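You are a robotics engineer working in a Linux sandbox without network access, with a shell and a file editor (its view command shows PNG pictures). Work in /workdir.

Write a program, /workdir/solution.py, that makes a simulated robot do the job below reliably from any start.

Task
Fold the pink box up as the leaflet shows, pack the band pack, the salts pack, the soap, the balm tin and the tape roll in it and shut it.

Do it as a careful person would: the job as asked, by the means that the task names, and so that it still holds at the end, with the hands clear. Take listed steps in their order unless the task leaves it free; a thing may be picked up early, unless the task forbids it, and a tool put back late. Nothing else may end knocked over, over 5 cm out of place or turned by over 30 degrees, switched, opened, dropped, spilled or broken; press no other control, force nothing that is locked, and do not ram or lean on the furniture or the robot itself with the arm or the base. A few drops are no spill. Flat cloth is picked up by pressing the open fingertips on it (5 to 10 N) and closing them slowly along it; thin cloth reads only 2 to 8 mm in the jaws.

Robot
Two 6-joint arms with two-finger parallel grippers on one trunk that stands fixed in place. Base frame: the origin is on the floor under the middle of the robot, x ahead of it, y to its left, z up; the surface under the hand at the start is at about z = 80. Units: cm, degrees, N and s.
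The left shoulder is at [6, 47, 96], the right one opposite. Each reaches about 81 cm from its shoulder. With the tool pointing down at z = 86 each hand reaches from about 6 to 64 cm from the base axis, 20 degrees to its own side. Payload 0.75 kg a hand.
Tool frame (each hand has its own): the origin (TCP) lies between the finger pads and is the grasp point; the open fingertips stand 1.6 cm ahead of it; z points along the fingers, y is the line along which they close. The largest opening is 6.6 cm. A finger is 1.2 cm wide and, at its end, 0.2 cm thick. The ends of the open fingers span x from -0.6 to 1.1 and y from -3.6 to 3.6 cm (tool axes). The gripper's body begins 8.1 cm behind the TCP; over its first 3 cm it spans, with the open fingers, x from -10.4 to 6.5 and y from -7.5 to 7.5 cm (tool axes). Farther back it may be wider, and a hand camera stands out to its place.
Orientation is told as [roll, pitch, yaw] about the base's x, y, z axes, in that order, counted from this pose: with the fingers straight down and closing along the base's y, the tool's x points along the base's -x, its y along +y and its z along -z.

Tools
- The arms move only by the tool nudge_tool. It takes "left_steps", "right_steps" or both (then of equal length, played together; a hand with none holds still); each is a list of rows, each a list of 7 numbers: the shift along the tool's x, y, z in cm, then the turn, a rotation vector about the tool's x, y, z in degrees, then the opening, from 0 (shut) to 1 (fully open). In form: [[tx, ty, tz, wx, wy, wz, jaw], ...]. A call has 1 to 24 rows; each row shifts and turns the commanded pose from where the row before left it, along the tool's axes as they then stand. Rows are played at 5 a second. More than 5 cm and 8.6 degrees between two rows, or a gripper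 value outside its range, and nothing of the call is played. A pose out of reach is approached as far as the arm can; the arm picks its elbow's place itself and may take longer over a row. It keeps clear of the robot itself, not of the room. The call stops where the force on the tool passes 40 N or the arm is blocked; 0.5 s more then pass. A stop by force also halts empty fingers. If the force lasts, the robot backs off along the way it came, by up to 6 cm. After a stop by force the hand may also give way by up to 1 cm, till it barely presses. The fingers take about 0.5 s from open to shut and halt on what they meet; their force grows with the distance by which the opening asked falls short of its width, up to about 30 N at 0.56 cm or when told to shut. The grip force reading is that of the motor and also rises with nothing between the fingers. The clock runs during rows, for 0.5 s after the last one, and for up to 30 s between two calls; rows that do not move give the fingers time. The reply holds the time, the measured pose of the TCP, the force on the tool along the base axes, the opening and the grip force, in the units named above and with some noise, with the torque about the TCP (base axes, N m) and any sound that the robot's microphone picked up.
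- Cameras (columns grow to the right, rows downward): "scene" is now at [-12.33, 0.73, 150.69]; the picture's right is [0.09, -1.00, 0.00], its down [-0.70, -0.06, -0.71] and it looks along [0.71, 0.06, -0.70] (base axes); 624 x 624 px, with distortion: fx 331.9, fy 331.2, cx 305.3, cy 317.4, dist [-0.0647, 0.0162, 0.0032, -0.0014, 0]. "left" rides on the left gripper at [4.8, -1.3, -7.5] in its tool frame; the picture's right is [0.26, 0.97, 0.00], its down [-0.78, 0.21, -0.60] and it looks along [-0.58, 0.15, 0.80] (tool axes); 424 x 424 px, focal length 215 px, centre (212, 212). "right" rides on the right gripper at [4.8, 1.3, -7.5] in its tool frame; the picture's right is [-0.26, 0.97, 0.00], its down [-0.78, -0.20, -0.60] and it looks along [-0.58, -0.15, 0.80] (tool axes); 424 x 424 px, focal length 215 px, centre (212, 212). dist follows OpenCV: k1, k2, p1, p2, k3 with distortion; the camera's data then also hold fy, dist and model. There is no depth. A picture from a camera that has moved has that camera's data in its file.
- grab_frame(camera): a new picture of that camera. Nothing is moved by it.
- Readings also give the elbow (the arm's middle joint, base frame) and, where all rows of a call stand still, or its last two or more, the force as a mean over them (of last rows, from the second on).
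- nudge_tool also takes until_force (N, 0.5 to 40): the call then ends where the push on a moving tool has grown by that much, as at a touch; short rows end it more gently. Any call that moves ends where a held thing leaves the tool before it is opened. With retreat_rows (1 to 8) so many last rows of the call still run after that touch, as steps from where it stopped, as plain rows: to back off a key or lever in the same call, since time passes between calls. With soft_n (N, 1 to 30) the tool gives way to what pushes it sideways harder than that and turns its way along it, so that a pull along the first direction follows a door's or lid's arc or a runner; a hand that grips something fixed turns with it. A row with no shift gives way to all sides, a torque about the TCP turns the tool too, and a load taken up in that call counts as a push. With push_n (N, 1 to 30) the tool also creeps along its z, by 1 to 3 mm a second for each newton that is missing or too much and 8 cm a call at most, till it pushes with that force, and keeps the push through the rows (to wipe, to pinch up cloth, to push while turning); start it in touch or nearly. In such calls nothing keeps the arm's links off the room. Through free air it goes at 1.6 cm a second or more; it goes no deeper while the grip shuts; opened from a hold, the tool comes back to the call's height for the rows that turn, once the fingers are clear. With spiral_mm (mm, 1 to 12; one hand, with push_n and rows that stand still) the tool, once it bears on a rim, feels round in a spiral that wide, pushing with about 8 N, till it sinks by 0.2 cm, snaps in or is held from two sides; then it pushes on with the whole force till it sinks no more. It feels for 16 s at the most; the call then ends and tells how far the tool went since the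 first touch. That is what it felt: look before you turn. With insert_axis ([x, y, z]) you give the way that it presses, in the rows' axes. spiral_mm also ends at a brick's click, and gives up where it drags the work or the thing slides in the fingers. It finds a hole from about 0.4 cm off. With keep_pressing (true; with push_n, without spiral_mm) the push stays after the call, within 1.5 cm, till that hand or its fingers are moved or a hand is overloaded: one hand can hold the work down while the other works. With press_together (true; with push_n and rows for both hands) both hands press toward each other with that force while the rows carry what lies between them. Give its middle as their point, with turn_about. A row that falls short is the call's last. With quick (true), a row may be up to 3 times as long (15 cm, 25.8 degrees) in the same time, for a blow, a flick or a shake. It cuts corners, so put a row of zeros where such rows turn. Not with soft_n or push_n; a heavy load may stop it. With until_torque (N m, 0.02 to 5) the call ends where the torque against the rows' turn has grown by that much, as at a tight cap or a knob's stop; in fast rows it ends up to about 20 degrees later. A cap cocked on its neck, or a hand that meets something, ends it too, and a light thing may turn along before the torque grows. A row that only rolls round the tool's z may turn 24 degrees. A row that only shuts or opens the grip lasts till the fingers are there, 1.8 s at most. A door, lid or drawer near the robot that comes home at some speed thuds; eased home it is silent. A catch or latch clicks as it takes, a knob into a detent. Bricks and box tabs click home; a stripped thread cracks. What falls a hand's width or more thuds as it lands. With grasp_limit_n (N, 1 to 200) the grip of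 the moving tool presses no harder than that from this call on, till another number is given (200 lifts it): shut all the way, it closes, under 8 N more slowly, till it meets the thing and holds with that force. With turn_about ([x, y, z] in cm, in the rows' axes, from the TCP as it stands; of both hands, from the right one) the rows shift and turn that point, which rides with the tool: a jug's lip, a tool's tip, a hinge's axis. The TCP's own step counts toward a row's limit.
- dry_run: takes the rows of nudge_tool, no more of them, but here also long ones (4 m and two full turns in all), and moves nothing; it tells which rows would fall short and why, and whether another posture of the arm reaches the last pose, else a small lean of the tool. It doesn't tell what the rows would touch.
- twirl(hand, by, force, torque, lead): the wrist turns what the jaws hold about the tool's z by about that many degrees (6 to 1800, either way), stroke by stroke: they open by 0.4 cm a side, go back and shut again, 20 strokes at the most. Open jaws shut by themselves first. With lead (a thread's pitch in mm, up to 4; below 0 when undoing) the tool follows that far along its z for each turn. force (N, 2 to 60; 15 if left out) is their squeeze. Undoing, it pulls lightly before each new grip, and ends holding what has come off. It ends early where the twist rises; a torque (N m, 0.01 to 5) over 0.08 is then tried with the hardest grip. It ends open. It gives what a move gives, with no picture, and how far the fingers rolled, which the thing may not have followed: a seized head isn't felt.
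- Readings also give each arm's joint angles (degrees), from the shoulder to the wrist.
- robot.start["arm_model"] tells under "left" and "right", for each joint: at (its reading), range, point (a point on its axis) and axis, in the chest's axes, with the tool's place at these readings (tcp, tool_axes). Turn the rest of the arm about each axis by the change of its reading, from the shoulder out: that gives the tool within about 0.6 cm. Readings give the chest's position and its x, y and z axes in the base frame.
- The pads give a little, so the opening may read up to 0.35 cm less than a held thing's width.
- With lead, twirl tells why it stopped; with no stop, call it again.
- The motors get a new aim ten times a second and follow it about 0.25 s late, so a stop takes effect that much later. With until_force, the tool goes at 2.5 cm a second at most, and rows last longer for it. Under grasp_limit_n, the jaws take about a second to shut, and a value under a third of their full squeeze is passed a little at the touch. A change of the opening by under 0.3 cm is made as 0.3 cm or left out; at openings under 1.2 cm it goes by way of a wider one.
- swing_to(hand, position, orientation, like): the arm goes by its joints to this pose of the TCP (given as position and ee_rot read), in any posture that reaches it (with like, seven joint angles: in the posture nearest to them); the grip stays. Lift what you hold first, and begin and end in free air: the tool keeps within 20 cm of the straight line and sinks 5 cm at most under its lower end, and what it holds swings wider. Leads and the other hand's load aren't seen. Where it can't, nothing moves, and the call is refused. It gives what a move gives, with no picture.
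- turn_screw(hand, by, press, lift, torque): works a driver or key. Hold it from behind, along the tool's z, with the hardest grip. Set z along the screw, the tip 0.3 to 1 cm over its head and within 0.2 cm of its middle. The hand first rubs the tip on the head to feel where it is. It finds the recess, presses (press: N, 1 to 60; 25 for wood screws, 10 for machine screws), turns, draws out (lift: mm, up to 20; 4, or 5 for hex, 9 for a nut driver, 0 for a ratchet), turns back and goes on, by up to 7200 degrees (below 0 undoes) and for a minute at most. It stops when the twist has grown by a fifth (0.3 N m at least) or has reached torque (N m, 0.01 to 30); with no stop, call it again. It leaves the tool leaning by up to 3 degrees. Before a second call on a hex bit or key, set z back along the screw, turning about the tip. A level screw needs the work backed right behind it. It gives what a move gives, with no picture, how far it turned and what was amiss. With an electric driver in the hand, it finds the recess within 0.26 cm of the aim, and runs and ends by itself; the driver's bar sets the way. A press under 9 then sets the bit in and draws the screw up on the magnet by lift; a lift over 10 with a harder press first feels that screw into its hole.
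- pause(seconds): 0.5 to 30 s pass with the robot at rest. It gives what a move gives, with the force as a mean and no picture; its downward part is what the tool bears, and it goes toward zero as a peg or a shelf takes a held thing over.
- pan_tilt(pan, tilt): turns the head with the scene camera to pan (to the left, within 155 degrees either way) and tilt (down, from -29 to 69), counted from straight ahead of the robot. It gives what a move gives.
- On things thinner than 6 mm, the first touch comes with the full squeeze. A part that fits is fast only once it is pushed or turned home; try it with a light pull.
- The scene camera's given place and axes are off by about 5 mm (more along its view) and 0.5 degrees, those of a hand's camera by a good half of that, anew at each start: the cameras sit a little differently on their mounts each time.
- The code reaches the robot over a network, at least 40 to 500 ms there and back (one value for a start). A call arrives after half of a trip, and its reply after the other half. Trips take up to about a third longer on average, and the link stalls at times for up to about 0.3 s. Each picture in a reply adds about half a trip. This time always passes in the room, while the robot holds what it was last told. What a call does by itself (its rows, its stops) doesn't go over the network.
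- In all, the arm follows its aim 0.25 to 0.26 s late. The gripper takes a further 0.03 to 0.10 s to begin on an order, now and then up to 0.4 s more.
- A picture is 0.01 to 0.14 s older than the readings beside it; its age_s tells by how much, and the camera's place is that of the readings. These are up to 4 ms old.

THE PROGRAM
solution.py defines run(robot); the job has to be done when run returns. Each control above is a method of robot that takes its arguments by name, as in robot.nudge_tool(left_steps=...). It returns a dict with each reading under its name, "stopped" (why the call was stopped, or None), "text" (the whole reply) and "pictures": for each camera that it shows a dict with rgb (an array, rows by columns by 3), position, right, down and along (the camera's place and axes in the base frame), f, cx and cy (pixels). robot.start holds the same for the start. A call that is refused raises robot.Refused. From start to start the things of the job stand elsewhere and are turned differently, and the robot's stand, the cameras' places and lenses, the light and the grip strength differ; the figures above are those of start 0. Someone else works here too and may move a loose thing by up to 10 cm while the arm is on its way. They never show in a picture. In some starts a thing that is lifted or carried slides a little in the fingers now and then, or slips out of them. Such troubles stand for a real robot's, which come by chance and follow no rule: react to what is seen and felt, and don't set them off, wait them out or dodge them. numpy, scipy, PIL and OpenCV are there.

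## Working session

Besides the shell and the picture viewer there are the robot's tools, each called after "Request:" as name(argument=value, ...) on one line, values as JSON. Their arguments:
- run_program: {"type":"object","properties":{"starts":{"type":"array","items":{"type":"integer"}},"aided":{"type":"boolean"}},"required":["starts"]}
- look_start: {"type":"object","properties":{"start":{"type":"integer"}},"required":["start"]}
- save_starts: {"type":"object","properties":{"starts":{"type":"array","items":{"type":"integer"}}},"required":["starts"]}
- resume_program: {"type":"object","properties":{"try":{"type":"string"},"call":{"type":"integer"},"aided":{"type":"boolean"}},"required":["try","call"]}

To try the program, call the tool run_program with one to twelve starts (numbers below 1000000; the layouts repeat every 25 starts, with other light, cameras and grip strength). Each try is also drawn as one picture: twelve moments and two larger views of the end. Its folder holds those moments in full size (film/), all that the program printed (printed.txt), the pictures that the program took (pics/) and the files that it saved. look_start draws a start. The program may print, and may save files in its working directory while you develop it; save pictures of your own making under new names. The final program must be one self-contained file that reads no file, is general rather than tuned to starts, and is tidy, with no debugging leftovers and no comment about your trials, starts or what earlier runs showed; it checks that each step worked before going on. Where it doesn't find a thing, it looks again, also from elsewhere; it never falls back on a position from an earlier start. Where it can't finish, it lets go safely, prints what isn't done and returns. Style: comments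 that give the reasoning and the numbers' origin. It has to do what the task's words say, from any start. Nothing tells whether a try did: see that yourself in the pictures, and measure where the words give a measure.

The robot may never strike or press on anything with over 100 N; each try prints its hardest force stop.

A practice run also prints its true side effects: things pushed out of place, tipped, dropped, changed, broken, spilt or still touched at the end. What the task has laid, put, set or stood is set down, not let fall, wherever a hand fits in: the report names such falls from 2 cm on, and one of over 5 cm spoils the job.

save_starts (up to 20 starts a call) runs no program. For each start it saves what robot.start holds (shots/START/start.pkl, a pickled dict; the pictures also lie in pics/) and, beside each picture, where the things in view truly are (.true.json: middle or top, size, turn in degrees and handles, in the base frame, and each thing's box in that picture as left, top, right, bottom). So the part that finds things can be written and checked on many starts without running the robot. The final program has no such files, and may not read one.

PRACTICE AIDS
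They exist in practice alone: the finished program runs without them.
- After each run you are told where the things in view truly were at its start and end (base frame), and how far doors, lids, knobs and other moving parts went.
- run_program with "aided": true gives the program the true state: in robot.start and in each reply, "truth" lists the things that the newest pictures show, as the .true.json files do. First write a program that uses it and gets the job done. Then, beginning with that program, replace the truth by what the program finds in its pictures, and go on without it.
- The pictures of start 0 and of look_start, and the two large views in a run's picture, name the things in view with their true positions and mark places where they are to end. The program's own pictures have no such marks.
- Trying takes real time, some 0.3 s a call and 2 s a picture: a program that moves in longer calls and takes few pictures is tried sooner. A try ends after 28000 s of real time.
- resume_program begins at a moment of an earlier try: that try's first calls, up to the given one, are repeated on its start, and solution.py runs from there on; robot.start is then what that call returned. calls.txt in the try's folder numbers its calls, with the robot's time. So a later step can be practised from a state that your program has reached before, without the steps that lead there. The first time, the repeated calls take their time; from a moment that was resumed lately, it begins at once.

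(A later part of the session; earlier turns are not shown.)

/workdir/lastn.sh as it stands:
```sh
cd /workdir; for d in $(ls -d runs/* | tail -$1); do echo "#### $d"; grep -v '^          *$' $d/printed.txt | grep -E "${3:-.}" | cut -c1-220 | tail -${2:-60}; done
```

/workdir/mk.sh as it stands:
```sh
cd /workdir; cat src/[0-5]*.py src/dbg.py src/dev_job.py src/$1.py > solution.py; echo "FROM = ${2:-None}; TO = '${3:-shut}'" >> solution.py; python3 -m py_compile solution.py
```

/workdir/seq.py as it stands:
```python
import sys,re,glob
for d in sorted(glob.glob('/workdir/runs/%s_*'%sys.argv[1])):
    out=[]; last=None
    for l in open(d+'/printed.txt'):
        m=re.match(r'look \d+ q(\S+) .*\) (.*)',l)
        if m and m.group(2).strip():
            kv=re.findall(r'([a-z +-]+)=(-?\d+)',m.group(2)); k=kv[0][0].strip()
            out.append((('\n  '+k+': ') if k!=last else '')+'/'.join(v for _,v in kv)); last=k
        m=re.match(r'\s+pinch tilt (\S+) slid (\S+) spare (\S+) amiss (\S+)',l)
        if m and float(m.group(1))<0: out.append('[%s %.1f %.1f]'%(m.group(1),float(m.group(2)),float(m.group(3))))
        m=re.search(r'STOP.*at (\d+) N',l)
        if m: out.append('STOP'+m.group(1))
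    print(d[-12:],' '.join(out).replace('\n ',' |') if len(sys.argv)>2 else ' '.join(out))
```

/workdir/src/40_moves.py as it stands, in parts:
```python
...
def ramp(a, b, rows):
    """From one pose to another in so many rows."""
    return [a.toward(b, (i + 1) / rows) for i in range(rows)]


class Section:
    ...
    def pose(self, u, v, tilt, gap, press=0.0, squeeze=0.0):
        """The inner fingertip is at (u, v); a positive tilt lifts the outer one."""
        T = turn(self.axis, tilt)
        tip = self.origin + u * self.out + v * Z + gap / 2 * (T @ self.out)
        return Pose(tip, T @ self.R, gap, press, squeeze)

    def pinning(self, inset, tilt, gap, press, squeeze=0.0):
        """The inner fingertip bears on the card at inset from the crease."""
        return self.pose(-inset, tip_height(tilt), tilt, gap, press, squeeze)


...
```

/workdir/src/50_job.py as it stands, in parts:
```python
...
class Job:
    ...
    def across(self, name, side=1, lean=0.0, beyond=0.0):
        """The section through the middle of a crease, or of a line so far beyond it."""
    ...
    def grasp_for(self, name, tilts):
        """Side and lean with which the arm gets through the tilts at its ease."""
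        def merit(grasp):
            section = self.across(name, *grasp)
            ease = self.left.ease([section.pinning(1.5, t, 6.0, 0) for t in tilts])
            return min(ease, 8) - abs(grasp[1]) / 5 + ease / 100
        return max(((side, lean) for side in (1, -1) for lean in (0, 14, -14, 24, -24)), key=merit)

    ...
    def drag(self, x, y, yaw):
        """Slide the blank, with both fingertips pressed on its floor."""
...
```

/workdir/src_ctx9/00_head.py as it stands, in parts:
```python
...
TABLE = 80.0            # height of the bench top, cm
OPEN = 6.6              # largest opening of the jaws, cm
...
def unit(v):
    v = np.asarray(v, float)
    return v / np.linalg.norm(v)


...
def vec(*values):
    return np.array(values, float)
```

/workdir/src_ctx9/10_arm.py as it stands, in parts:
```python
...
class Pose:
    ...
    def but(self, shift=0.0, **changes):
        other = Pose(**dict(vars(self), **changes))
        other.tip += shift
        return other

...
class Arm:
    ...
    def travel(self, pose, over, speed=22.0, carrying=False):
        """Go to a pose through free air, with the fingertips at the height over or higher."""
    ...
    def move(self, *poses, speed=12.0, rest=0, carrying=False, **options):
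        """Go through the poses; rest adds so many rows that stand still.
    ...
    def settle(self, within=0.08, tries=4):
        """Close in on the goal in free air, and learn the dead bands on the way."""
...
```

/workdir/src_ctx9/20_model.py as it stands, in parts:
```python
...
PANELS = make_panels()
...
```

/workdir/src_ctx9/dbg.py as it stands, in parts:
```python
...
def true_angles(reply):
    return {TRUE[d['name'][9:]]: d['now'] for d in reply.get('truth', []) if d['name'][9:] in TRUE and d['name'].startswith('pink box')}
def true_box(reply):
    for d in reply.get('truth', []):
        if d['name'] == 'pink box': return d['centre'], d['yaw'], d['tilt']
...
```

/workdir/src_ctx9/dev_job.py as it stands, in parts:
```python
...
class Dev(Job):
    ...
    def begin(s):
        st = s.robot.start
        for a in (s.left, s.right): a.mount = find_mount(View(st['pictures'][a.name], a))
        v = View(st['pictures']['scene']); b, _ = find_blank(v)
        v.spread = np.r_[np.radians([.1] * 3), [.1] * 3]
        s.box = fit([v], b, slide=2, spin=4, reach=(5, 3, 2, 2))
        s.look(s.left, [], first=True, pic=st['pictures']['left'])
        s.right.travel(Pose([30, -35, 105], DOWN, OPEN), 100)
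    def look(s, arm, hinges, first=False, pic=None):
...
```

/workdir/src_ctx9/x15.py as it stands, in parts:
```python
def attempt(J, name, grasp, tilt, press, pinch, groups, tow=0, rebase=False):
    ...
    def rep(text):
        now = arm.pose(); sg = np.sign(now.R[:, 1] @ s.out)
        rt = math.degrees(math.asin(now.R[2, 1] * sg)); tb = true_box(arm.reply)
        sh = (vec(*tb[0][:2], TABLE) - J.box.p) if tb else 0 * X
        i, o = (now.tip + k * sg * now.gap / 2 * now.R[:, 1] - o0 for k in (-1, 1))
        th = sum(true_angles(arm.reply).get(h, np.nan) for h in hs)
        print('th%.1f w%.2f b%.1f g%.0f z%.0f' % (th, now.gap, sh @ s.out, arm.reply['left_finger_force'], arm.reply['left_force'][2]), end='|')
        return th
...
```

Request:
run_program(starts=[3,10,12,14], aided=true)

```text
start 3: the program ran to its end; ended at 201 s after 94 calls; force stops 0; side effects: none; picture: runs/073_start3/film.png
truly, at the start (base frame, cm): pink box middle [44.5, 36.3, 80.1], turned -7.0 degrees; band pack middle [48.5, 5.6, 81.5], turned -87.0 degrees; pink box inside top [44.6, 36.5, 80.3], turned -7.0 degrees; salts pack middle [41.1, 5.8, 81.6], turned -94.0 degrees; soap middle [33.8, 5.7, 81.3], turned -88.0 degrees; balm tin middle [45.0, -4.2, 81.3], turned -90.0 degrees; tape roll middle [36.5, -4.2, 81.6], turned -90.0 degrees; dark goods tray middle [41.0, 1.0, 80.5], turned -90.0 degrees; pink box left front ear middle [29.7, 27.4, 80.1], turned to -0.0 degrees (shut 90.0, open 0.0); pink box front wall middle [43.2, 25.8, 80.1], turned to -0.0 degrees (shut 90.0, open 0.0); pink box left side middle [31.0, 38.1, 80.1], turned to 0.0 degrees (shut 90.0, open 0.0); pink box wall top middle [42.8, 23.0, 80.1], turned to -0.0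 degrees (shut 90.0, open 0.0); add key middle [58.1, -0.5, 85.9], slid to -0.0 (shut 0.0, open 0.2); start key middle [58.1, -4.5, 85.9], slid to -0.0 (shut 0.0, open 0.2); pink box inner wall middle [42.4, 20.3, 80.1], turned to -0.0 degrees (shut 90.0, open 0.0); clear key middle [58.1, -8.5, 85.9], slid to -0.0 (shut 0.0, open 0.2)
truly, at the end (base frame, cm): pink box middle [38.9, 36.8, 80.2], turned 0.0 degrees; band pack middle [48.5, 5.6, 81.5], turned -87.0 degrees; pink box inside top [38.9, 37.0, 80.3], turned 0.0 degrees; salts pack middle [41.1, 5.8, 81.6], turned -94.0 degrees; soap middle [33.8, 5.7, 81.3], turned -88.0 degrees; balm tin middle [45.0, -4.2, 81.3], turned -90.0 degrees; tape roll middle [36.5, -4.2, 81.6], turned -90.0 degrees; pink box right side middle [49.9, 36.9, 82.6], turned to 93.7 degrees (shut 90.0, open 0.0); pink box right front ear middle [51.7, 26.7, 82.7], turned to -36.5 degrees (shut 90.0, open 0.0); pink box right back ear middle [51.5, 46.9, 82.7], turned to -36.5 degrees (shut 90.0, open 0.0); pink box front wall middle [38.9, 26.2, 80.2], turned to 0.1 degrees (shut 90.0, open 0.0); pink box back wall middle [38.9, 47.5, 80.2], turned to -0.0 degrees (shut 90.0, open 0.0); pink box wall top middle [38.9, 23.4, 80.2], turned to 0.0 degrees (shut 90.0, open 0.0); pink box inner wall middle [38.9, 20.7, 80.2], turned to 0.0 degrees (shut 90.0, open 0.0); pink box left side middle [27.6, 36.8, 82.6], turned to 86.2 degrees (shut 90.0, open 0.0); middle bench drawer middle [50.0, 35.0, 66.8], slid to 0.0 (shut 0.0, open 36.0)
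truly, parts that move: pink box left front ear turns from 90 (shut) to 0 (open) degrees: -0 at the start, -41.2 to 0.2 on the way, -20.2 at the end; pink box front wall turns from 90 (shut) to 0 (open) degrees: -0 at the start, -0 to 0.1 on the way, 0.1 at the end; pink box left side turns from 90 (shut) to 0 (open) degrees: 0 at the start, 0 to 149.8 on the way, 86.2 at the end; pink box wall top turns from 90 (shut) to 0 (open) degrees: -0 at the start, -0 to -0 on the way, 0 at the end; add key slides from 0 (shut) to 2 (open) mm: -0 at the start, -0 to -0 on the way, -0 at the end; start key slides from 0 (shut) to 2 (open) mm: -0 at the start, -0 to -0 on the way, -0 at the end; pink box inner wall turns from 90 (shut) to 0 (open) degrees: -0 at the start, -0 to -0 on the way, 0 at the end; clear key slides from 0 (shut) to 2 (open) mm: -0 at the start, -0 to -0 on the way, -0 at the end

start 10: the program ran to its end; ended at 267 s after 165 calls; force stops 0; side effects: none; picture: runs/073_start10/film.png
truly, at the start (base frame, cm): pink box middle [48.8, 10.9, 80.1], turned -8.0 degrees; band pack middle [47.1, -16.3, 81.5], turned -87.0 degrees; pink box inside top [48.8, 11.0, 80.3], turned -8.0 degrees; salts pack middle [39.7, -16.1, 81.6], turned -94.0 degrees; soap middle [32.4, -16.1, 81.3], turned -88.0 degrees; balm tin middle [43.6, -26.1, 81.3], turned -90.0 degrees; tape roll middle [35.1, -26.1, 81.6], turned -90.0 degrees; pink box left front ear middle [33.7, 2.2, 80.1], turned to -0.0 degrees (shut 90.0, open 0.0); pink box left side middle [35.3, 12.9, 80.1], turned to 0.0 degrees (shut 90.0, open 0.0); pink box left back ear middle [36.9, 23.3, 80.1], turned to 0.0 degrees (shut 90.0, open 0.0); dark goods tray middle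 [39.6, -20.9, 80.5], turned -90.0 degrees; pink box front wall middle [47.2, 0.3, 80.1], turned to -0.0 degrees (shut 90.0, open 0.0); pink box wall top middle [46.8, -2.4, 80.1], turned to -0.0 degrees (shut 90.0, open 0.0); pink box inner wall middle [46.4, -5.1, 80.1], turned to -0.0 degrees (shut 90.0, open 0.0); pink box back wall middle [50.3, 21.4, 80.1], turned to -0.0 degrees (shut 90.0, open 0.0); add key middle [58.1, -20.5, 85.9], slid to -0.0 (shut 0.0, open 0.2)
truly, at the end (base frame, cm): pink box middle [40.6, 12.7, 80.2], turned -13.0 degrees; band pack middle [47.1, -16.3, 81.5], turned -87.0 degrees; pink box inside top [40.6, 12.9, 80.3], turned -13.0 degrees; salts pack middle [39.7, -16.1, 81.6], turned -94.0 degrees; soap middle [32.4, -16.1, 81.3], turned -88.0 degrees; balm tin middle [43.6, -26.1, 81.3], turned -90.0 degrees; tape roll middle [35.1, -26.1, 81.6], turned -90.0 degrees; pink box right side middle [53.8, 9.7, 80.2], turned to 0.0 degrees (shut 90.0, open 0.0); pink box right back ear middle [56.2, 20.0, 80.2], turned to 0.0 degrees (shut 90.0, open 0.0); pink box right front ear middle [51.4, -0.8, 80.2], turned to 0.0 degrees (shut 90.0, open 0.0); pink box back wall middle [42.9, 23.1, 80.2], turned to -0.0 degrees (shut 90.0, open 0.0); pink box front wall middle [38.2, 2.3, 80.2], turned to 0.0 degrees (shut 90.0, open 0.0); pink box wall top middle [37.6, -0.4, 80.2], turned to -0.0 degrees (shut 90.0, open 0.0); pink box right lid wing middle [57.5, 30.4, 80.2], turned to 0.0 degrees (shut 90.0, open 0.0); pink box inner wall middle [37.0, -3.0, 80.2], turned to -0.0 degrees (shut 90.0, open 0.0); middle bench drawer middle [50.0, 15.0, 66.8], slid to 0.0 (shut 0.0, open 36.0)
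truly, parts that move: pink box left front ear turns from 90 (shut) to 0 (open) degrees: -0 at the start, -0 to -0 on the way, 0 at the end; pink box left side turns from 90 (shut) to 0 (open) degrees: 0 at the start, 0 to 39.9 on the way, 13.8 at the end; pink box left back ear turns from 90 (shut) to 0 (open) degrees: 0 at the start, 0 to 0 on the way, 0 at the end; pink box front wall turns from 90 (shut) to 0 (open) degrees: -0 at the start, -0 to -0 on the way, 0 at the end; pink box wall top turns from 90 (shut) to 0 (open) degrees: -0 at the start, -0 to -0 on the way, -0 at the end; pink box inner wall turns from 90 (shut) to 0 (open) degrees: -0 at the start, -0 to -0 on the way, -0 at the end; pink box back wall turns from 90 (shut) to 0 (open) degrees: -0 at the start, -0 to -0 on the way, -0 at the end; add key slides from 0 (shut) to 2 (open) mm: -0 at the start, -0 to -0 on the way, -0 at the end

start 12: the program ran to its end; ended at 249 s after 116 calls; force stops 0; side effects: none; picture: runs/073_start12/film.png
truly, at the start (base frame, cm): pink box middle [37.5, 15.6, 80.1], turned -12.0 degrees; band pack middle [43.4, -15.1, 81.5], turned -88.0 degrees; pink box inside top [37.5, 15.8, 80.3], turned -12.0 degrees; salts pack middle [36.0, -14.8, 81.6], turned -95.0 degrees; soap middle [28.7, -14.8, 81.3], turned -89.0 degrees; balm tin middle [39.7, -24.9, 81.3], turned -91.0 degrees; tape roll middle [31.2, -24.8, 81.6], turned -91.0 degrees; pink box wall top middle [34.7, 2.5, 80.1], turned to -0.0 degrees (shut 90.0, open 0.0); pink box front wall middle [35.3, 5.2, 80.1], turned to -0.0 degrees (shut 90.0, open 0.0); pink box left front ear middle [22.0, 7.9, 80.1], turned to -0.0 degrees (shut 90.0, open 0.0); pink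 box inner wall middle [34.2, -0.2, 80.1], turned to -0.0 degrees (shut 90.0, open 0.0); pink box left side middle [24.2, 18.4, 80.1], turned to 0.0 degrees (shut 90.0, open 0.0); dark goods tray middle [35.8, -19.6, 80.5], turned -91.0 degrees; pink box right front ear middle [48.6, 2.3, 80.1], turned to -0.0 degrees (shut 90.0, open 0.0); add key middle [53.1, -20.5, 85.9], slid to -0.0 (shut 0.0, open 0.2); start key middle [53.1, -24.5, 85.9], slid to -0.0 (shut 0.0, open 0.2)
truly, at the end (base frame, cm): pink box middle [33.9, 18.5, 80.2], turned -5.0 degrees; band pack middle [43.4, -15.1, 81.5], turned -88.0 degrees; pink box inside top [34.0, 18.7, 80.3], turned -5.0 degrees; salts pack middle [36.0, -14.8, 81.6], turned -95.0 degrees; soap middle [28.7, -14.8, 81.3], turned -89.0 degrees; balm tin middle [39.7, -24.9, 81.3], turned -91.0 degrees; tape roll middle [31.2, -24.8, 81.6], turned -91.0 degrees; pink box right side middle [45.0, 17.5, 82.6], turned to 91.7 degrees (shut 90.0, open 0.0); pink box right back ear middle [47.3, 27.5, 82.6], turned to -30.4 degrees (shut 90.0, open 0.0); pink box right front ear middle [45.5, 7.1, 82.6], turned to -30.4 degrees (shut 90.0, open 0.0); pink box back wall middle [34.9, 29.1, 80.2], turned to -0.0 degrees (shut 90.0, open 0.0); pink box front wall middle [33.0, 7.9, 80.2], turned to 0.0 degrees (shut 90.0, open 0.0); pink box wall top middle [32.7, 5.2, 80.2], turned to -0.0 degrees (shut 90.0, open 0.0); pink box inner wall middle [32.5, 2.4, 80.2], turned to -0.0 degrees (shut 90.0, open 0.0); middle bench drawer middle [45.0, 15.0, 66.8], slid to 0.0 (shut 0.0, open 36.0); pink box left side middle [22.7, 19.6, 82.6], turned to 87.3 degrees (shut 90.0, open 0.0)
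truly, parts that move: pink box wall top turns from 90 (shut) to 0 (open) degrees: -0 at the start, -0 to -0 on the way, -0 at the end; pink box front wall turns from 90 (shut) to 0 (open) degrees: -0 at the start, -0 to 0.2 on the way, 0 at the end; pink box left front ear turns from 90 (shut) to 0 (open) degrees: -0 at the start, -40.4 to 0.2 on the way, -20.7 at the end; pink box inner wall turns from 90 (shut) to 0 (open) degrees: -0 at the start, -0 to -0 on the way, -0 at the end; pink box left side turns from 90 (shut) to 0 (open) degrees: 0 at the start, 0 to 149.5 on the way, 87.3 at the end; pink box right front ear turns from 90 (shut) to 0 (open) degrees: -0 at the start, -56 to 0.2 on the way, -30.4 at the end; add key slides from 0 (shut) to 2 (open) mm: -0 at the start, -0 to -0 on the way, -0 at the end; start key slides from 0 (shut) to 2 (open) mm: -0 at the start, -0 to -0 on the way, -0 at the end

start 14: the program ran to its end; ended at 232 s after 114 calls; force stops 0; side effects: none; picture: runs/073_start14/film.png
truly, at the start (base frame, cm): pink box middle [48.3, 23.1, 80.1], turned -30.0 degrees; band pack middle [52.2, -5.7, 81.5], turned -87.0 degrees; pink box inside top [48.3, 23.2, 80.3], turned -30.0 degrees; salts pack middle [44.8, -5.5, 81.6], turned -94.0 degrees; soap middle [37.5, -5.5, 81.3], turned -88.0 degrees; balm tin middle [48.7, -15.5, 81.3], turned -90.0 degrees; tape roll middle [40.2, -15.4, 81.6], turned -90.0 degrees; pink box inner wall middle [40.2, 9.1, 80.1], turned to -0.0 degrees (shut 90.0, open 0.0); pink box wall top middle [41.5, 11.5, 80.1], turned to -0.0 degrees (shut 90.0, open 0.0); pink box left front ear middle [31.1, 20.6, 80.1], turned to -0.0 degrees (shut 90.0, open 0.0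); pink box front wall middle [42.9, 13.9, 80.1], turned to -0.0 degrees (shut 90.0, open 0.0); dark goods tray middle [44.7, -10.3, 80.5], turned -90.0 degrees; pink box left side middle [36.5, 29.9, 80.1], turned to 0.0 degrees (shut 90.0, open 0.0); pink box right front ear middle [54.7, 7.0, 80.1], turned to -0.0 degrees (shut 90.0, open 0.0); add key middle [63.1, -10.5, 85.9], slid to -0.0 (shut 0.0, open 0.2); start key middle [63.1, -14.5, 85.9], slid to -0.0 (shut 0.0, open 0.2)
truly, at the end (base frame, cm): pink box middle [36.9, 25.3, 80.2], turned -3.0 degrees; band pack middle [52.2, -5.7, 81.5], turned -87.0 degrees; pink box inside top [36.9, 25.4, 80.3], turned -3.0 degrees; salts pack middle [44.8, -5.5, 81.6], turned -94.0 degrees; soap middle [37.5, -5.5, 81.3], turned -88.0 degrees; balm tin middle [48.7, -15.5, 81.3], turned -90.0 degrees; tape roll middle [40.2, -15.4, 81.6], turned -90.0 degrees; pink box right side middle [47.9, 24.7, 82.6], turned to 93.2 degrees (shut 90.0, open 0.0); pink box right front ear middle [49.2, 14.5, 82.7], turned to -35.9 degrees (shut 90.0, open 0.0); pink box right back ear middle [50.0, 34.7, 82.7], turned to -35.9 degrees (shut 90.0, open 0.0); pink box front wall middle [36.4, 14.7, 80.2], turned to 0.0 degrees (shut 90.0, open 0.0); pink box back wall middle [37.4, 35.9, 80.1], turned to -0.0 degrees (shut 90.0, open 0.0); pink box wall top middle [36.3, 11.9, 80.2], turned to -0.0 degrees (shut 90.0, open 0.0); pink box inner wall middle [36.2, 9.1, 80.2], turned to -0.0 degrees (shut 90.0, open 0.0); pink box left side middle [25.8, 25.8, 82.6], turned to 89.3 degrees (shut 90.0, open 0.0); pink box right lid wing middle [50.5, 45.7, 80.2], turned to 0.0 degrees (shut 90.0, open 0.0)
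truly, parts that move: pink box inner wall turns from 90 (shut) to 0 (open) degrees: -0 at the start, -0 to -0 on the way, -0 at the end; pink box wall top turns from 90 (shut) to 0 (open) degrees: -0 at the start, -0 to -0 on the way, -0 at the end; pink box left front ear turns from 90 (shut) to 0 (open) degrees: -0 at the start, -47 to -0 on the way, -24.7 at the end; pink box front wall turns from 90 (shut) to 0 (open) degrees: -0 at the start, -0 to 0.3 on the way, 0 at the end; pink box left side turns from 90 (shut) to 0 (open) degrees: 0 at the start, 0 to 151.3 on the way, 89.3 at the end; pink box right front ear turns from 90 (shut) to 0 (open) degrees: -0 at the start, -65.2 to -0 on the way, -35.9 at the end; add key slides from 0 (shut) to 2 (open) mm: -0 at the start, -0 to -0 on the way, -0 at the end; start key slides from 0 (shut) to 2 (open) mm: -0 at the start, -0 to -0 on the way, -0 at the end
```

```bash
cd /workdir; python3 seq.py 073 1; sh lastn.sh 4 22 'stroke|STOP|Trouble|Error' | cut -c1-130
```

```text
/073_start10  | side-: 0 1 1 0 1 0 0 0 0 2 0 0 1 0 0 0 14 14  | side+: 0
/073_start12  | side-: 0 21 40 82 88 88 88  | side+: 0 0 1 18 30 83 92
/073_start14  | side-: 0 10 10 30 75 90 90 90  | side+: 0 14 35 76 93
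s/073_start3  | side-: 0 21 36 83 89 89 86  | side+: -0 20 42 86 94
#### runs/073_start10
   stroke 1>50 press 19/11 err [ 0.6  0.4 -0.3] w3.8/5.0 gf 0.1 F [-5  5 15] [47.9, 11.1] 
   stroke 1>50 press 20/11 err [ 0.6  0.4 -0.3] w3.8/5.0 gf 0.0 F [-3  2 13] [47.0, 11.3] 
   stroke 0>49 press 22/11 err [ 0.7  0.5 -0.3] w3.6/4.8 gf 0.0 F [-3  2 15] [46.5, 11.4] 
   stroke 0>49 press 22/11 err [ 0.7  0.5 -0.2] w3.9/5.0 gf 0.0 F [-3  3 15] [45.8, 11.6] 
   stroke 0>49 press 22/11 err [ 0.6  0.4 -0.2] w3.9/5.1 gf 0.0 F [-3  2 16] [45.1, 11.7] 
   stroke 2>50 press 22/11 err [ 0.6  0.6 -0.3] w3.7/5.0 gf 0.1 F [-2  3 16] [44.2, 12.1] 
   stroke 0>49 press 22/11 err [ 0.6  0.6 -0.2] w4.1/5.1 gf 0.0 F [-2  4 17] [43.3, 12.2] 
   stroke 0>49 press 22/11 err [ 0.6  0.5 -0.2] w3.8/4.9 gf 0.1 F [-3  4 17] [42.4, 12.4] 
   stroke 1>50 press 22/11 err [ 0.7  0.4 -0.3] w3.7/4.9 gf 0.0 F [-2  2 14] [41.8, 12.6] 
   stroke 0>49 press 22/11 err [ 0.4  0.5 -0.3] w3.8/5.0 gf 0.1 F [-4  3 16] [41.0, 12.7] 
   stroke 0>49 press 22/11 err [ 0.7  0.6 -0.2] w4.2/5.3 gf 0.0 F [-3  3 16] [40.6, 12.9] 
   stroke 0>49 press 22/11 err [0.1 0.3 0.1] w4.6/4.9 gf 7.8 F [-10   6  22] [40.2, 12.9] side-=40
  File "solution.py", line 1042, in stroke
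    raise Trouble("a pose is out of the %s arm's reach" % self.name)
<run_path>.Trouble: a pose is out of the left arm's reach
#### runs/073_start12
   stroke 0>56 press 19/12 err [ 0.2 -0.2  0.5] w5.0/5.1 gf 7.7 F [-14  10  22] [37.4, 15.6] side-=50
   stroke 21>84 press 14/12 err [ 0.2 -0.3  0.6] w4.5/4.4 gf 7.1 F [-13  11  25] [38.5, 15.4] side-=83
   stroke 55>146 press 14/12 err [ 0.2 -0.2  0.6] w1.1/1.1 gf 5.8 F [-6  5 23] [38.6, 15.4] side-=140 backE-=-11 frontE-=-11
   stroke 82>150 press 14/12 err [ 0.2 -0.2  0.5] w2.3/2.5 gf 0.0 F [-3  1 22] [39.2, 15.2] side-=150 backE-=-40 frontE-=-40
   STOP 36 stopped in row 1 (left hand): the held thing left the tool; the commanded pose is now the measured one
   stroke 0>56 press 26/15 err [-0.2  1.2 -0.6] w4.1/5.3 gf 0.1 F [ 6  1 11] [39.5, 21.0] 
   stroke 0>56 press 27/15 err [-0.2  0.9 -0.6] w4.1/5.3 gf 0.0 F [6 1 9] [39.3, 20.6] 
   stroke 1>57 press 29/15 err [-0.2  0.7 -0.6] w4.0/5.2 gf 0.0 F [5 1 8] [38.4, 20.0] side+=18
   stroke 18>81 press 17/15 err [0.3 0.6 0.1] w4.7/4.9 gf 4.5 F [ 9  1 16] [36.8, 19.8] side+=71
   stroke 30>142 press 17/15 err [0.5 0.6 0.3] w1.0/0.9 gf 7.7 F [ 7  3 19] [35.6, 19.3] side+=139 frontE+=-7 backE+=-7
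   stroke 83>150 press 17/15 err [0.1 0.5 0.1] w2.3/2.5 gf 2.0 F [ 5  3 16] [33.8, 18.8] side+=154 frontE+=-56 backE+=-56
   STOP 111 stopped in row 1 (left hand): the held thing left the tool; the commanded pose is now the measured one
#### runs/073_start14
   stroke 0>56 press 18/11 err [ 0.4 -0.2 -0.5] w4.1/5.1 gf 0.1 F [-10   4   5] [45.1, 24.5] side-=10
   stroke 10>73 press 13/11 err [ 0.3  0.  -0.6] w3.3/4.5 gf 0.1 F [-10   6   7] [45.6, 24.4] 
   stroke 10>74 press 13/11 err [ 0.1 -0.2 -0.1] w4.9/4.8 gf 7.2 F [-16   9  20] [45.8, 24.3] side-=66
   STOP 44 stopped in row 17 (left hand): the held thing left the tool; the commanded pose is now the measured one
   stroke 30>142 press 13/11 err [ 0.1 -0.1 -0.1] w0.8/0.9 gf 0.7 F [ 5 -4 19] [46.7, 23.9] side-=130
   stroke 75>150 press 13/11 err [ 0.1  0.1 -0.1] w2.1/2.2 gf 2.6 F [-15  10  18] [47.2, 23.6] side-=151 frontE-=-47
   STOP 55 stopped in row 1 (left hand): the held thing left the tool; the commanded pose is now the measured one
   stroke 0>56 press 26/15 err [-0.5  0.5 -0.5] w4.5/5.4 gf 0.1 F [ 0  0 11] [40.0, 24.9] side+=14
   stroke 14>76 press 17/15 err [-0.2  0.4 -0.2] w4.9/5.3 gf 4.4 F [ 7  2 16] [39.2, 25.0] side+=74
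   STOP 97 stopped in row 20 (left hand): the held thing left the tool; the commanded pose is now the measured one
   STOP 98 stopped in row 1 (left hand): the held thing left the tool; the commanded pose is now the measured one
   stroke 48>146 press 17/15 err [-0.2  0.3 -0.2] w0.8/0.9 gf 0.0 F [ 1  4 18] [37.1, 25.4] side+=132 backE+=-1
   stroke 76>150 press 17/15 err [-0.5  0.4 -0.2] w2.1/2.2 gf 1.0 F [ 0  5 18] [36.8, 25.4] side+=157 frontE+=-65 backE+=-65
   STOP 109 stopped in row 1 (left hand): the held thing left the tool; the commanded pose is now the measured one
#### runs/073_start3
   stroke 0>56 press 18/11 err [ 0.3 -0.1  0.1] w5.0/4.8 gf 8.4 F [-15   4  23] [44.3, 36.3] side-=50
   stroke 21>84 press 13/11 err [ 0.2 -0.1  0.2] w4.5/4.0 gf 8.5 F [-16   6  26] [45.3, 36.1] side-=75
   stroke 52>143 press 13/11 err [ 0.8 -0.1  0.2] w1.2/1.0 gf 7.7 F [ 1  0 21] [45.2, 36.0] side-=141 backE-=-10 frontE-=-10
   stroke 83>150 press 13/11 err [ 0.3 -0.2  0. ] w2.5/2.5 gf 4.0 F [-10   4  18] [45.5, 35.8] side-=150 backE-=-41 frontE-=-41
   stroke 0>56 press 26/15 err [-0.6  0.1 -0.3] w4.3/5.4 gf 0.1 F [11 -1 13] [39.9, 37.4] side+=20
   stroke 20>83 press 17/15 err [-0.3  0.1  0.2] w4.8/4.9 gf 7.9 F [ 7  3 23] [39.2, 37.3] side+=86
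   stroke 54>145 press 17/15 err [-0.1 -0.   0.3] w1.2/1.1 gf 7.8 F [ 6  2 24] [38.7, 37.1] side+=146 frontE+=-27 backE+=-27
   stroke 86>150 press 17/15 err [-0.3  0.1  0.1] w2.3/2.5 gf 0.1 F [ 7  2 22] [38.6, 36.9] side+=157 frontE+=-66 backE+=-66
   STOP 89 stopped in row 1 (left hand): the held thing left the tool; the commanded pose is now the measured one
```

```bash
cd /workdir && grep -v '^          *$' runs/073_start10/printed.txt | cut -c1-150 | head -24; grep -h "pinch tilt -" runs/073_start{3,12,14}/printed.txt | cut -c1-150
```

```text
look 0 q0.97 293 tw [-1.2 -0.4 -1.3] box [49.2 11.5] -7.8 None 
look 4 q0.96 123 tw [-1.2 -1.2 -0.7] box [48.8 11. ] -8.2 ([48.8, 10.9], -8.0) side-=0
   pinch tilt -2.5 slid 0.90 spare -0.68 dz 0.34 err [-0.3  0.2 -0.1] w5.4/6.6 gf 9.5 F [ 0 -2 12] [48.4, 10.9] 
look 12 q0.95 116 tw [-1.4 -1.3 -1.1] box [48.6 10.9] -8.9 ([48.6, 10.9], -9.0) side-=1
   pinch tilt -1.9 slid 0.84 spare -0.71 dz 0.30 err [-0.4  0.2 -0. ] w5.3/6.6 gf 10.1 F [-1  1 12] [48.3, 10.9] 
look 19 q0.96 118 tw [-1.3 -1.3 -1.1] box [48.3 10.9] -9.1 ([48.3, 10.9], -9.0) side-=1
   pinch tilt -1.4 slid 0.66 spare -0.52 dz 0.29 err [-0.2  0.2 -0. ] w5.5/6.6 gf 9.5 F [ 5 -2 13] [48.1, 11.0] 
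   stroke 1>50 press 19/11 err [ 0.6  0.4 -0.3] w3.8/5.0 gf 0.1 F [-5  5 15] [47.9, 11.1] 
look 29 q0.96 121 tw [-1.1 -1.3 -0.8] box [47.6 10.9] -9.1 ([47.6, 10.9], -9.0) side-=0
   pinch tilt -1.7 slid 0.95 spare -0.85 dz 0.31 err [-0.4  0.2  0. ] w5.2/6.6 gf 9.8 F [ 0 -1 12] [47.4, 11.0] 
look 36 q0.96 119 tw [-1.1 -1.3 -0.6] box [47.4 11. ] -9.1 ([47.4, 11.0], -9.0) side-=1
   pinch tilt -1.0 slid 0.46 spare -0.47 dz 0.27 err [-0.1  0.3 -0. ] w5.6/6.6 gf 9.9 F [ 1 -3 12] [47.2, 11.2] 
   stroke 1>50 press 20/11 err [ 0.6  0.4 -0.3] w3.8/5.0 gf 0.0 F [-3  2 13] [47.0, 11.3] 
look 46 q0.97 121 tw [-1.1 -1.4 -0.8] box [46.7 11.3] -9.9 ([46.7, 11.3], -10.0) side-=0
   pinch tilt -1.3 slid 0.65 spare -0.75 dz 0.28 err [-0.1  0.3  0. ] w5.3/6.6 gf 9.9 F [-4  1 12] [46.6, 11.3] 
   stroke 0>49 press 22/11 err [ 0.7  0.5 -0.3] w3.6/4.8 gf 0.0 F [-3  2 15] [46.5, 11.4] 
look 56 q0.97 120 tw [-1.3 -1.4 -0.7] box [46.2 11.4] -10.0 ([46.2, 11.4], -10.0) side-=0
   pinch tilt -1.3 slid 0.47 spare -0.52 dz 0.25 err [-0.1  0.3  0. ] w5.5/6.6 gf 10.4 F [ 0 -2 13] [46.0, 11.5] 
   stroke 0>49 press 22/11 err [ 0.7  0.5 -0.2] w3.9/5.0 gf 0.0 F [-3  3 15] [45.8, 11.6] 
look 66 q0.97 123 tw [-1.1 -1.3 -1.1] box [45.5 11.6] -10.9 ([45.5, 11.6], -11.0) side-=0
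   pinch tilt -1.3 slid 0.64 spare -0.45 dz 0.24 err [-0.1  0.3  0.1] w5.6/6.6 gf 10.0 F [ 1 -1 13] [45.4, 11.6] 
   stroke 0>49 press 22/11 err [ 0.6  0.4 -0.2] w3.9/5.1 gf 0.0 F [-3  2 16] [45.1, 11.7] 
look 76 q0.96 120 tw [-1.2 -1.2 -0.8] box [44.8 11.8] -11.1 ([44.8, 11.8], -11.0) side-=0
   pinch tilt -1.3 slid 0.80 spare -0.71 dz 0.26 err [-0.3  0.2  0. ] w5.3/6.6 gf 10.0 F [ 3 -1 15] [44.6, 11.9] 
   pinch tilt -2.5 slid 0.33 spare -0.62 dz -0.08 err [-0.2 -0.  -0. ] w5.4/6.6 gf 11.3 F [ 5  1 19] [44.3, 36.3] 
   pinch tilt -2.5 slid 0.20 spare -0.01 dz 0.00 err [-0.1 -0.1 -0. ] w6.0/6.6 gf 11.9 F [ 5  0 29] [40.3, 37.5] 
   pinch tilt -2.5 slid 0.08 spare -0.32 dz -0.10 err [ 0.2  0.3 -0. ] w5.7/6.6 gf 10.2 F [ 2  1 22] [37.4, 15.6] 
   pinch tilt -2.5 slid 0.29 spare -0.14 dz -0.18 err [-0.   0.2 -0. ] w5.9/6.6 gf 9.4 F [-4  3 25] [39.7, 21.0] 
   pinch tilt -2.5 slid 0.22 spare -0.08 dz -0.18 err [-0.1 -0.1 -0. ] w6.0/6.6 gf 9.8 F [10 -4 27] [39.5, 20.5] 
   pinch tilt -2.1 slid 0.25 spare -0.14 dz -0.26 err [-0.1 -0.   0. ] w5.9/6.6 gf 10.0 F [-12   7  22] [39.2, 20.1] 
   pinch tilt -2.5 slid 0.23 spare -0.28 dz -0.02 err [-0.  -0.1 -0. ] w5.8/6.6 gf 10.1 F [ 0  1 18] [45.1, 24.4] 
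   pinch tilt -0.0 slid 0.35 spare -0.54 dz 0.01 err [-0.2 -0.2 -0. ] w5.5/6.6 gf 12.0 F [-2  0 18] [44.9, 24.6] 
   pinch tilt -2.5 slid 0.17 spare 0.01 dz -0.04 err [-0.2  0.2 -0. ] w6.1/6.6 gf 10.9 F [-2  3 27] [39.7, 25.1] 
```

```bash
cd /workdir && cat > src/x17.py <<'E'
def attempt(J, name, grasp, dp, pinch, tow, tilt=-2.3):
    arm = J.left
    length, beyond, hs = PANELS[name].length, 0, [name]
    if name == 'top': length, beyond, hs = 5.1, .33, ['top', 'inner']
    arm.travel(J.across(name, *grasp, beyond).pose(*((-8, 13) if name == 'flap' else (-2, 7.5)), 0, OPEN), 87)
    import io, contextlib
    with contextlib.redirect_stdout(io.StringIO()): J.look(arm, [])
    s = J.across(name, *grasp, beyond)
    drawing = s.out @ unit((s.origin - arm.chain.shoulder) * vec(1, 1, 0)); press = 22 + 4 * drawing + dp
    inset = min(1.5, OPEN - 0.55 - length)
    print('%-5s P%.0f p%d t%+.1f' % (name, press, pinch, tow), end=' ')
    def rep():
        now = arm.pose(); tb = true_box(arm.reply)
        sh = (vec(*tb[0][:2], TABLE) - J.box.p) if tb else 0 * X
        e = now.tip - arm.goal.tip; sg = np.sign(now.R[:, 1] @ s.out)
        th = sum(true_angles(arm.reply).get(h, np.nan) for h in hs); F = np.array(arm.reply['left_force'])
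        print('th%.0f sp%+.1f b%+.1f,%+.1f e%+.1f,%+.1f,%+.2f T%.1f g%.0f F%.0f,%.0f,%.0f' % (th, now.gap - inset - length, sh @ s.out, sh @ s.axis, e @ s.out, e @ s.axis, e[2], math.degrees(math.asin(now.R[2, 1] * sg)), arm.reply['left_finger_force'], F @ s.out, F @ s.axis, F[2]), end=' | ')
        return th
    arm.move(s.pose(2 - inset, 6.5, tilt, OPEN), s.pose(2 - inset, 1.6, tilt, OPEN), s.pose(-inset, 1.1, tilt, OPEN)); arm.settle(0.12, 2)
    arm.move(*ramp(arm.goal, s.pinning(inset, tilt, OPEN, 12), 3))
    dz = np.clip(arm.pose().tip[2] - arm.goal.tip[2], -.4, .4); s.origin[2] += dz; print('dz%+.2f' % dz, end=' ')
    arm.goal = s.pinning(inset, tilt, OPEN, 19)
    arm.move(arm.goal, arm.goal.but(squeeze=OPEN - inset - length + 1.4), rest=4, grasp_limit_n=pinch); rep()
    now = arm.pose()
    s.origin += s.out * ((now.tip - s.origin) @ s.out - now.gap / 2 + inset)
    arm.goal = s.pinning(inset, tilt, now.gap, 19, 1)
    arm.move(*[s.pinning(inset - tow * min(1, (t + 2) / 8), t, now.gap, press, 1) for t in (0, 3.5, 7)], speed=6.5)
    th = rep(); print('OK' if th > 6 else '--')
    arm.move(s.pinning(inset, 3, now.gap + .2, 6), s.pinning(inset, 0, now.gap + .4, 6))
    arm.move(s.pose(-inset, 1.1, 0, OPEN), s.pose(-inset, 2, 0, OPEN))
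def script(J):
    J.begin()
    for name in ('side-', 'side+', 'top', 'flap'):
        if name != 'side-': J.drag(40, 24, 0)
        grasp = J.grasp_for(name, range(-3, 58, 10))
        for v in ((0, 11, .4), (0, 11, 0), (0, 11, -.6), (0, 15, -.6), (-7, 11, -.6), (0, 8.5, -1.0)):
            attempt(J, name, grasp, *v)
E
sh mk.sh x17
```

```text
(no output)
```

Request:
run_program(starts=[10,12], aided=true)

```text
start 10: the program ran to its end; ended at 426 s after 274 calls; force stops 0; side effects: none; picture: runs/074_start10/film.png
truly, at the start (base frame, cm): pink box middle [48.8, 10.9, 80.1], turned -8.0 degrees; band pack middle [47.1, -16.3, 81.5], turned -87.0 degrees; pink box inside top [48.8, 11.0, 80.3], turned -8.0 degrees; salts pack middle [39.7, -16.1, 81.6], turned -94.0 degrees; soap middle [32.4, -16.1, 81.3], turned -88.0 degrees; balm tin middle [43.6, -26.1, 81.3], turned -90.0 degrees; tape roll middle [35.1, -26.1, 81.6], turned -90.0 degrees; pink box left front ear middle [33.7, 2.2, 80.1], turned to -0.0 degrees (shut 90.0, open 0.0); pink box left side middle [35.3, 12.9, 80.1], turned to 0.0 degrees (shut 90.0, open 0.0); pink box left back ear middle [36.9, 23.3, 80.1], turned to 0.0 degrees (shut 90.0, open 0.0); dark goods tray middle [39.6, -20.9, 80.5], turned -90.0 degrees; pink box front wall middle [47.2, 0.3, 80.1], turned to -0.0 degrees (shut 90.0, open 0.0); pink box wall top middle [46.8, -2.4, 80.1], turned to -0.0 degrees (shut 90.0, open 0.0); pink box inner wall middle [46.4, -5.1, 80.1], turned to -0.0 degrees (shut 90.0, open 0.0); pink box back wall middle [50.3, 21.4, 80.1], turned to -0.0 degrees (shut 90.0, open 0.0); add key middle [58.1, -20.5, 85.9], slid to -0.0 (shut 0.0, open 0.2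)
truly, at the end (base frame, cm): pink box middle [38.9, 22.4, 80.2], turned -11.0 degrees; band pack middle [47.1, -16.3, 81.5], turned -87.0 degrees; pink box inside top [38.9, 22.6, 80.3], turned -11.0 degrees; salts pack middle [39.7, -16.1, 81.6], turned -94.0 degrees; soap middle [32.4, -16.1, 81.3], turned -88.0 degrees; balm tin middle [43.6, -26.1, 81.3], turned -90.0 degrees; tape roll middle [35.1, -26.1, 81.6], turned -90.0 degrees; pink box lid flap middle [44.8, 52.2, 80.2], turned to 0.0 degrees (shut 90.0, open 0.0); pink box lid middle [42.9, 42.8, 80.1], turned to 0.0 degrees (shut 90.0, open 0.0); pink box right lid wing middle [55.3, 40.6, 80.2], turned to 0.1 degrees (shut 90.0, open 0.0); pink box left lid wing middle [30.6, 45.5, 80.2], turned to 0.1 degrees (shut 90.0, open 0.0); pink box back wall middle [41.0, 32.9, 80.2], turned to 0.0 degrees (shut 90.0, open 0.0); yoga block middle [66.7, 58.6, 83.8], turned -9.0 degrees; pink box right back ear middle [54.3, 30.2, 80.2], turned to 0.0 degrees (shut 90.0, open 0.0); pink box left back ear middle [27.6, 35.4, 80.2], turned to 0.1 degrees (shut 90.0, open 0.0); dark goods tray middle [39.6, -20.9, 80.5], turned -90.0 degrees
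truly, parts that move: pink box left front ear turns from 90 (shut) to 0 (open) degrees: -0 at the start, -0 to 0.1 on the way, 0 at the end; pink box left side turns from 90 (shut) to 0 (open) degrees: 0 at the start, 0 to 11 on the way, 0.1 at the end; pink box left back ear turns from 90 (shut) to 0 (open) degrees: 0 at the start, 0 to 0.1 on the way, 0.1 at the end; pink box front wall turns from 90 (shut) to 0 (open) degrees: -0 at the start, -0.1 to 0.3 on the way, 0 at the end; pink box wall top turns from 90 (shut) to 0 (open) degrees: -0 at the start, -0 to 6.8 on the way, 0.6 at the end; pink box inner wall turns from 90 (shut) to 0 (open) degrees: -0 at the start, -0 to 6.2 on the way, 0.5 at the end; pink box back wall turns from 90 (shut) to 0 (open) degrees: -0 at the start, -0 to -0 on the way, 0 at the end; add key slides from 0 (shut) to 2 (open) mm: -0 at the start, -0 to -0 on the way, -0 at the end

start 12: the program ran to its end; ended at 447 s after 278 calls; force stops 2, the hardest at 47 N; side effects: none; picture: runs/074_start12/film.png
truly, at the start (base frame, cm): pink box middle [37.5, 15.6, 80.1], turned -12.0 degrees; band pack middle [43.4, -15.1, 81.5], turned -88.0 degrees; pink box inside top [37.5, 15.8, 80.3], turned -12.0 degrees; salts pack middle [36.0, -14.8, 81.6], turned -95.0 degrees; soap middle [28.7, -14.8, 81.3], turned -89.0 degrees; balm tin middle [39.7, -24.9, 81.3], turned -91.0 degrees; tape roll middle [31.2, -24.8, 81.6], turned -91.0 degrees; pink box wall top middle [34.7, 2.5, 80.1], turned to -0.0 degrees (shut 90.0, open 0.0); pink box front wall middle [35.3, 5.2, 80.1], turned to -0.0 degrees (shut 90.0, open 0.0); pink box left front ear middle [22.0, 7.9, 80.1], turned to -0.0 degrees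 (shut 90.0, open 0.0); pink box inner wall middle [34.2, -0.2, 80.1], turned to -0.0 degrees (shut 90.0, open 0.0); pink box left side middle [24.2, 18.4, 80.1], turned to 0.0 degrees (shut 90.0, open 0.0); dark goods tray middle [35.8, -19.6, 80.5], turned -91.0 degrees; pink box right front ear middle [48.6, 2.3, 80.1], turned to -0.0 degrees (shut 90.0, open 0.0); add key middle [53.1, -20.5, 85.9], slid to -0.0 (shut 0.0, open 0.2); start key middle [53.1, -24.5, 85.9], slid to -0.0 (shut 0.0, open 0.2)
truly, at the end (base frame, cm): pink box middle [39.2, 22.4, 80.2], turned -13.0 degrees; band pack middle [43.4, -15.1, 81.5], turned -88.0 degrees; pink box inside top [39.2, 22.6, 80.3], turned -13.0 degrees; salts pack middle [36.0, -14.8, 81.6], turned -95.0 degrees; soap middle [28.7, -14.8, 81.3], turned -89.0 degrees; balm tin middle [39.7, -24.9, 81.3], turned -91.0 degrees; tape roll middle [31.2, -24.8, 81.6], turned -91.0 degrees; pink box lid flap middle [45.9, 52.1, 80.2], turned to 0.1 degrees (shut 90.0, open 0.0); pink box lid middle [43.7, 42.7, 80.1], turned to 0.0 degrees (shut 90.0, open 0.0); pink box right lid wing middle [56.1, 40.2, 80.2], turned to 0.1 degrees (shut 90.0, open 0.0); pink box left lid wing middle [31.5, 45.7, 80.2], turned to 0.1 degrees (shut 90.0, open 0.0); yoga block middle [62.0, 59.1, 83.8], turned -11.0 degrees; pink box back wall middle [41.5, 32.8, 80.2], turned to -0.0 degrees (shut 90.0, open 0.0); pink box right back ear middle [54.8, 29.8, 80.2], turned to 0.0 degrees (shut 90.0, open 0.0); pink box left back ear middle [28.3, 35.7, 80.2], turned to 0.0 degrees (shut 90.0, open 0.0); dark goods tray middle [35.8, -19.6, 80.5], turned -91.0 degrees
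truly, parts that move: pink box wall top turns from 90 (shut) to 0 (open) degrees: -0 at the start, -0 to 6.7 on the way, 0.7 at the end; pink box front wall turns from 90 (shut) to 0 (open) degrees: -0 at the start, -0.1 to 0.2 on the way, 0 at the end; pink box left front ear turns from 90 (shut) to 0 (open) degrees: -0 at the start, -0 to 0.1 on the way, 0 at the end; pink box inner wall turns from 90 (shut) to 0 (open) degrees: -0 at the start, -0 to 6.2 on the way, 0.5 at the end; pink box left side turns from 90 (shut) to 0 (open) degrees: 0 at the start, 0 to 11 on the way, 0.1 at the end; pink box right front ear turns from 90 (shut) to 0 (open) degrees: -0 at the start, -0 to -0 on the way, 0 at the end; add key slides from 0 (shut) to 2 (open) mm: -0 at the start, -0 to -0 on the way, -0 at the end; start key slides from 0 (shut) to 2 (open) mm: -0 at the start, -0 to -0 on the way, -0 at the end
```

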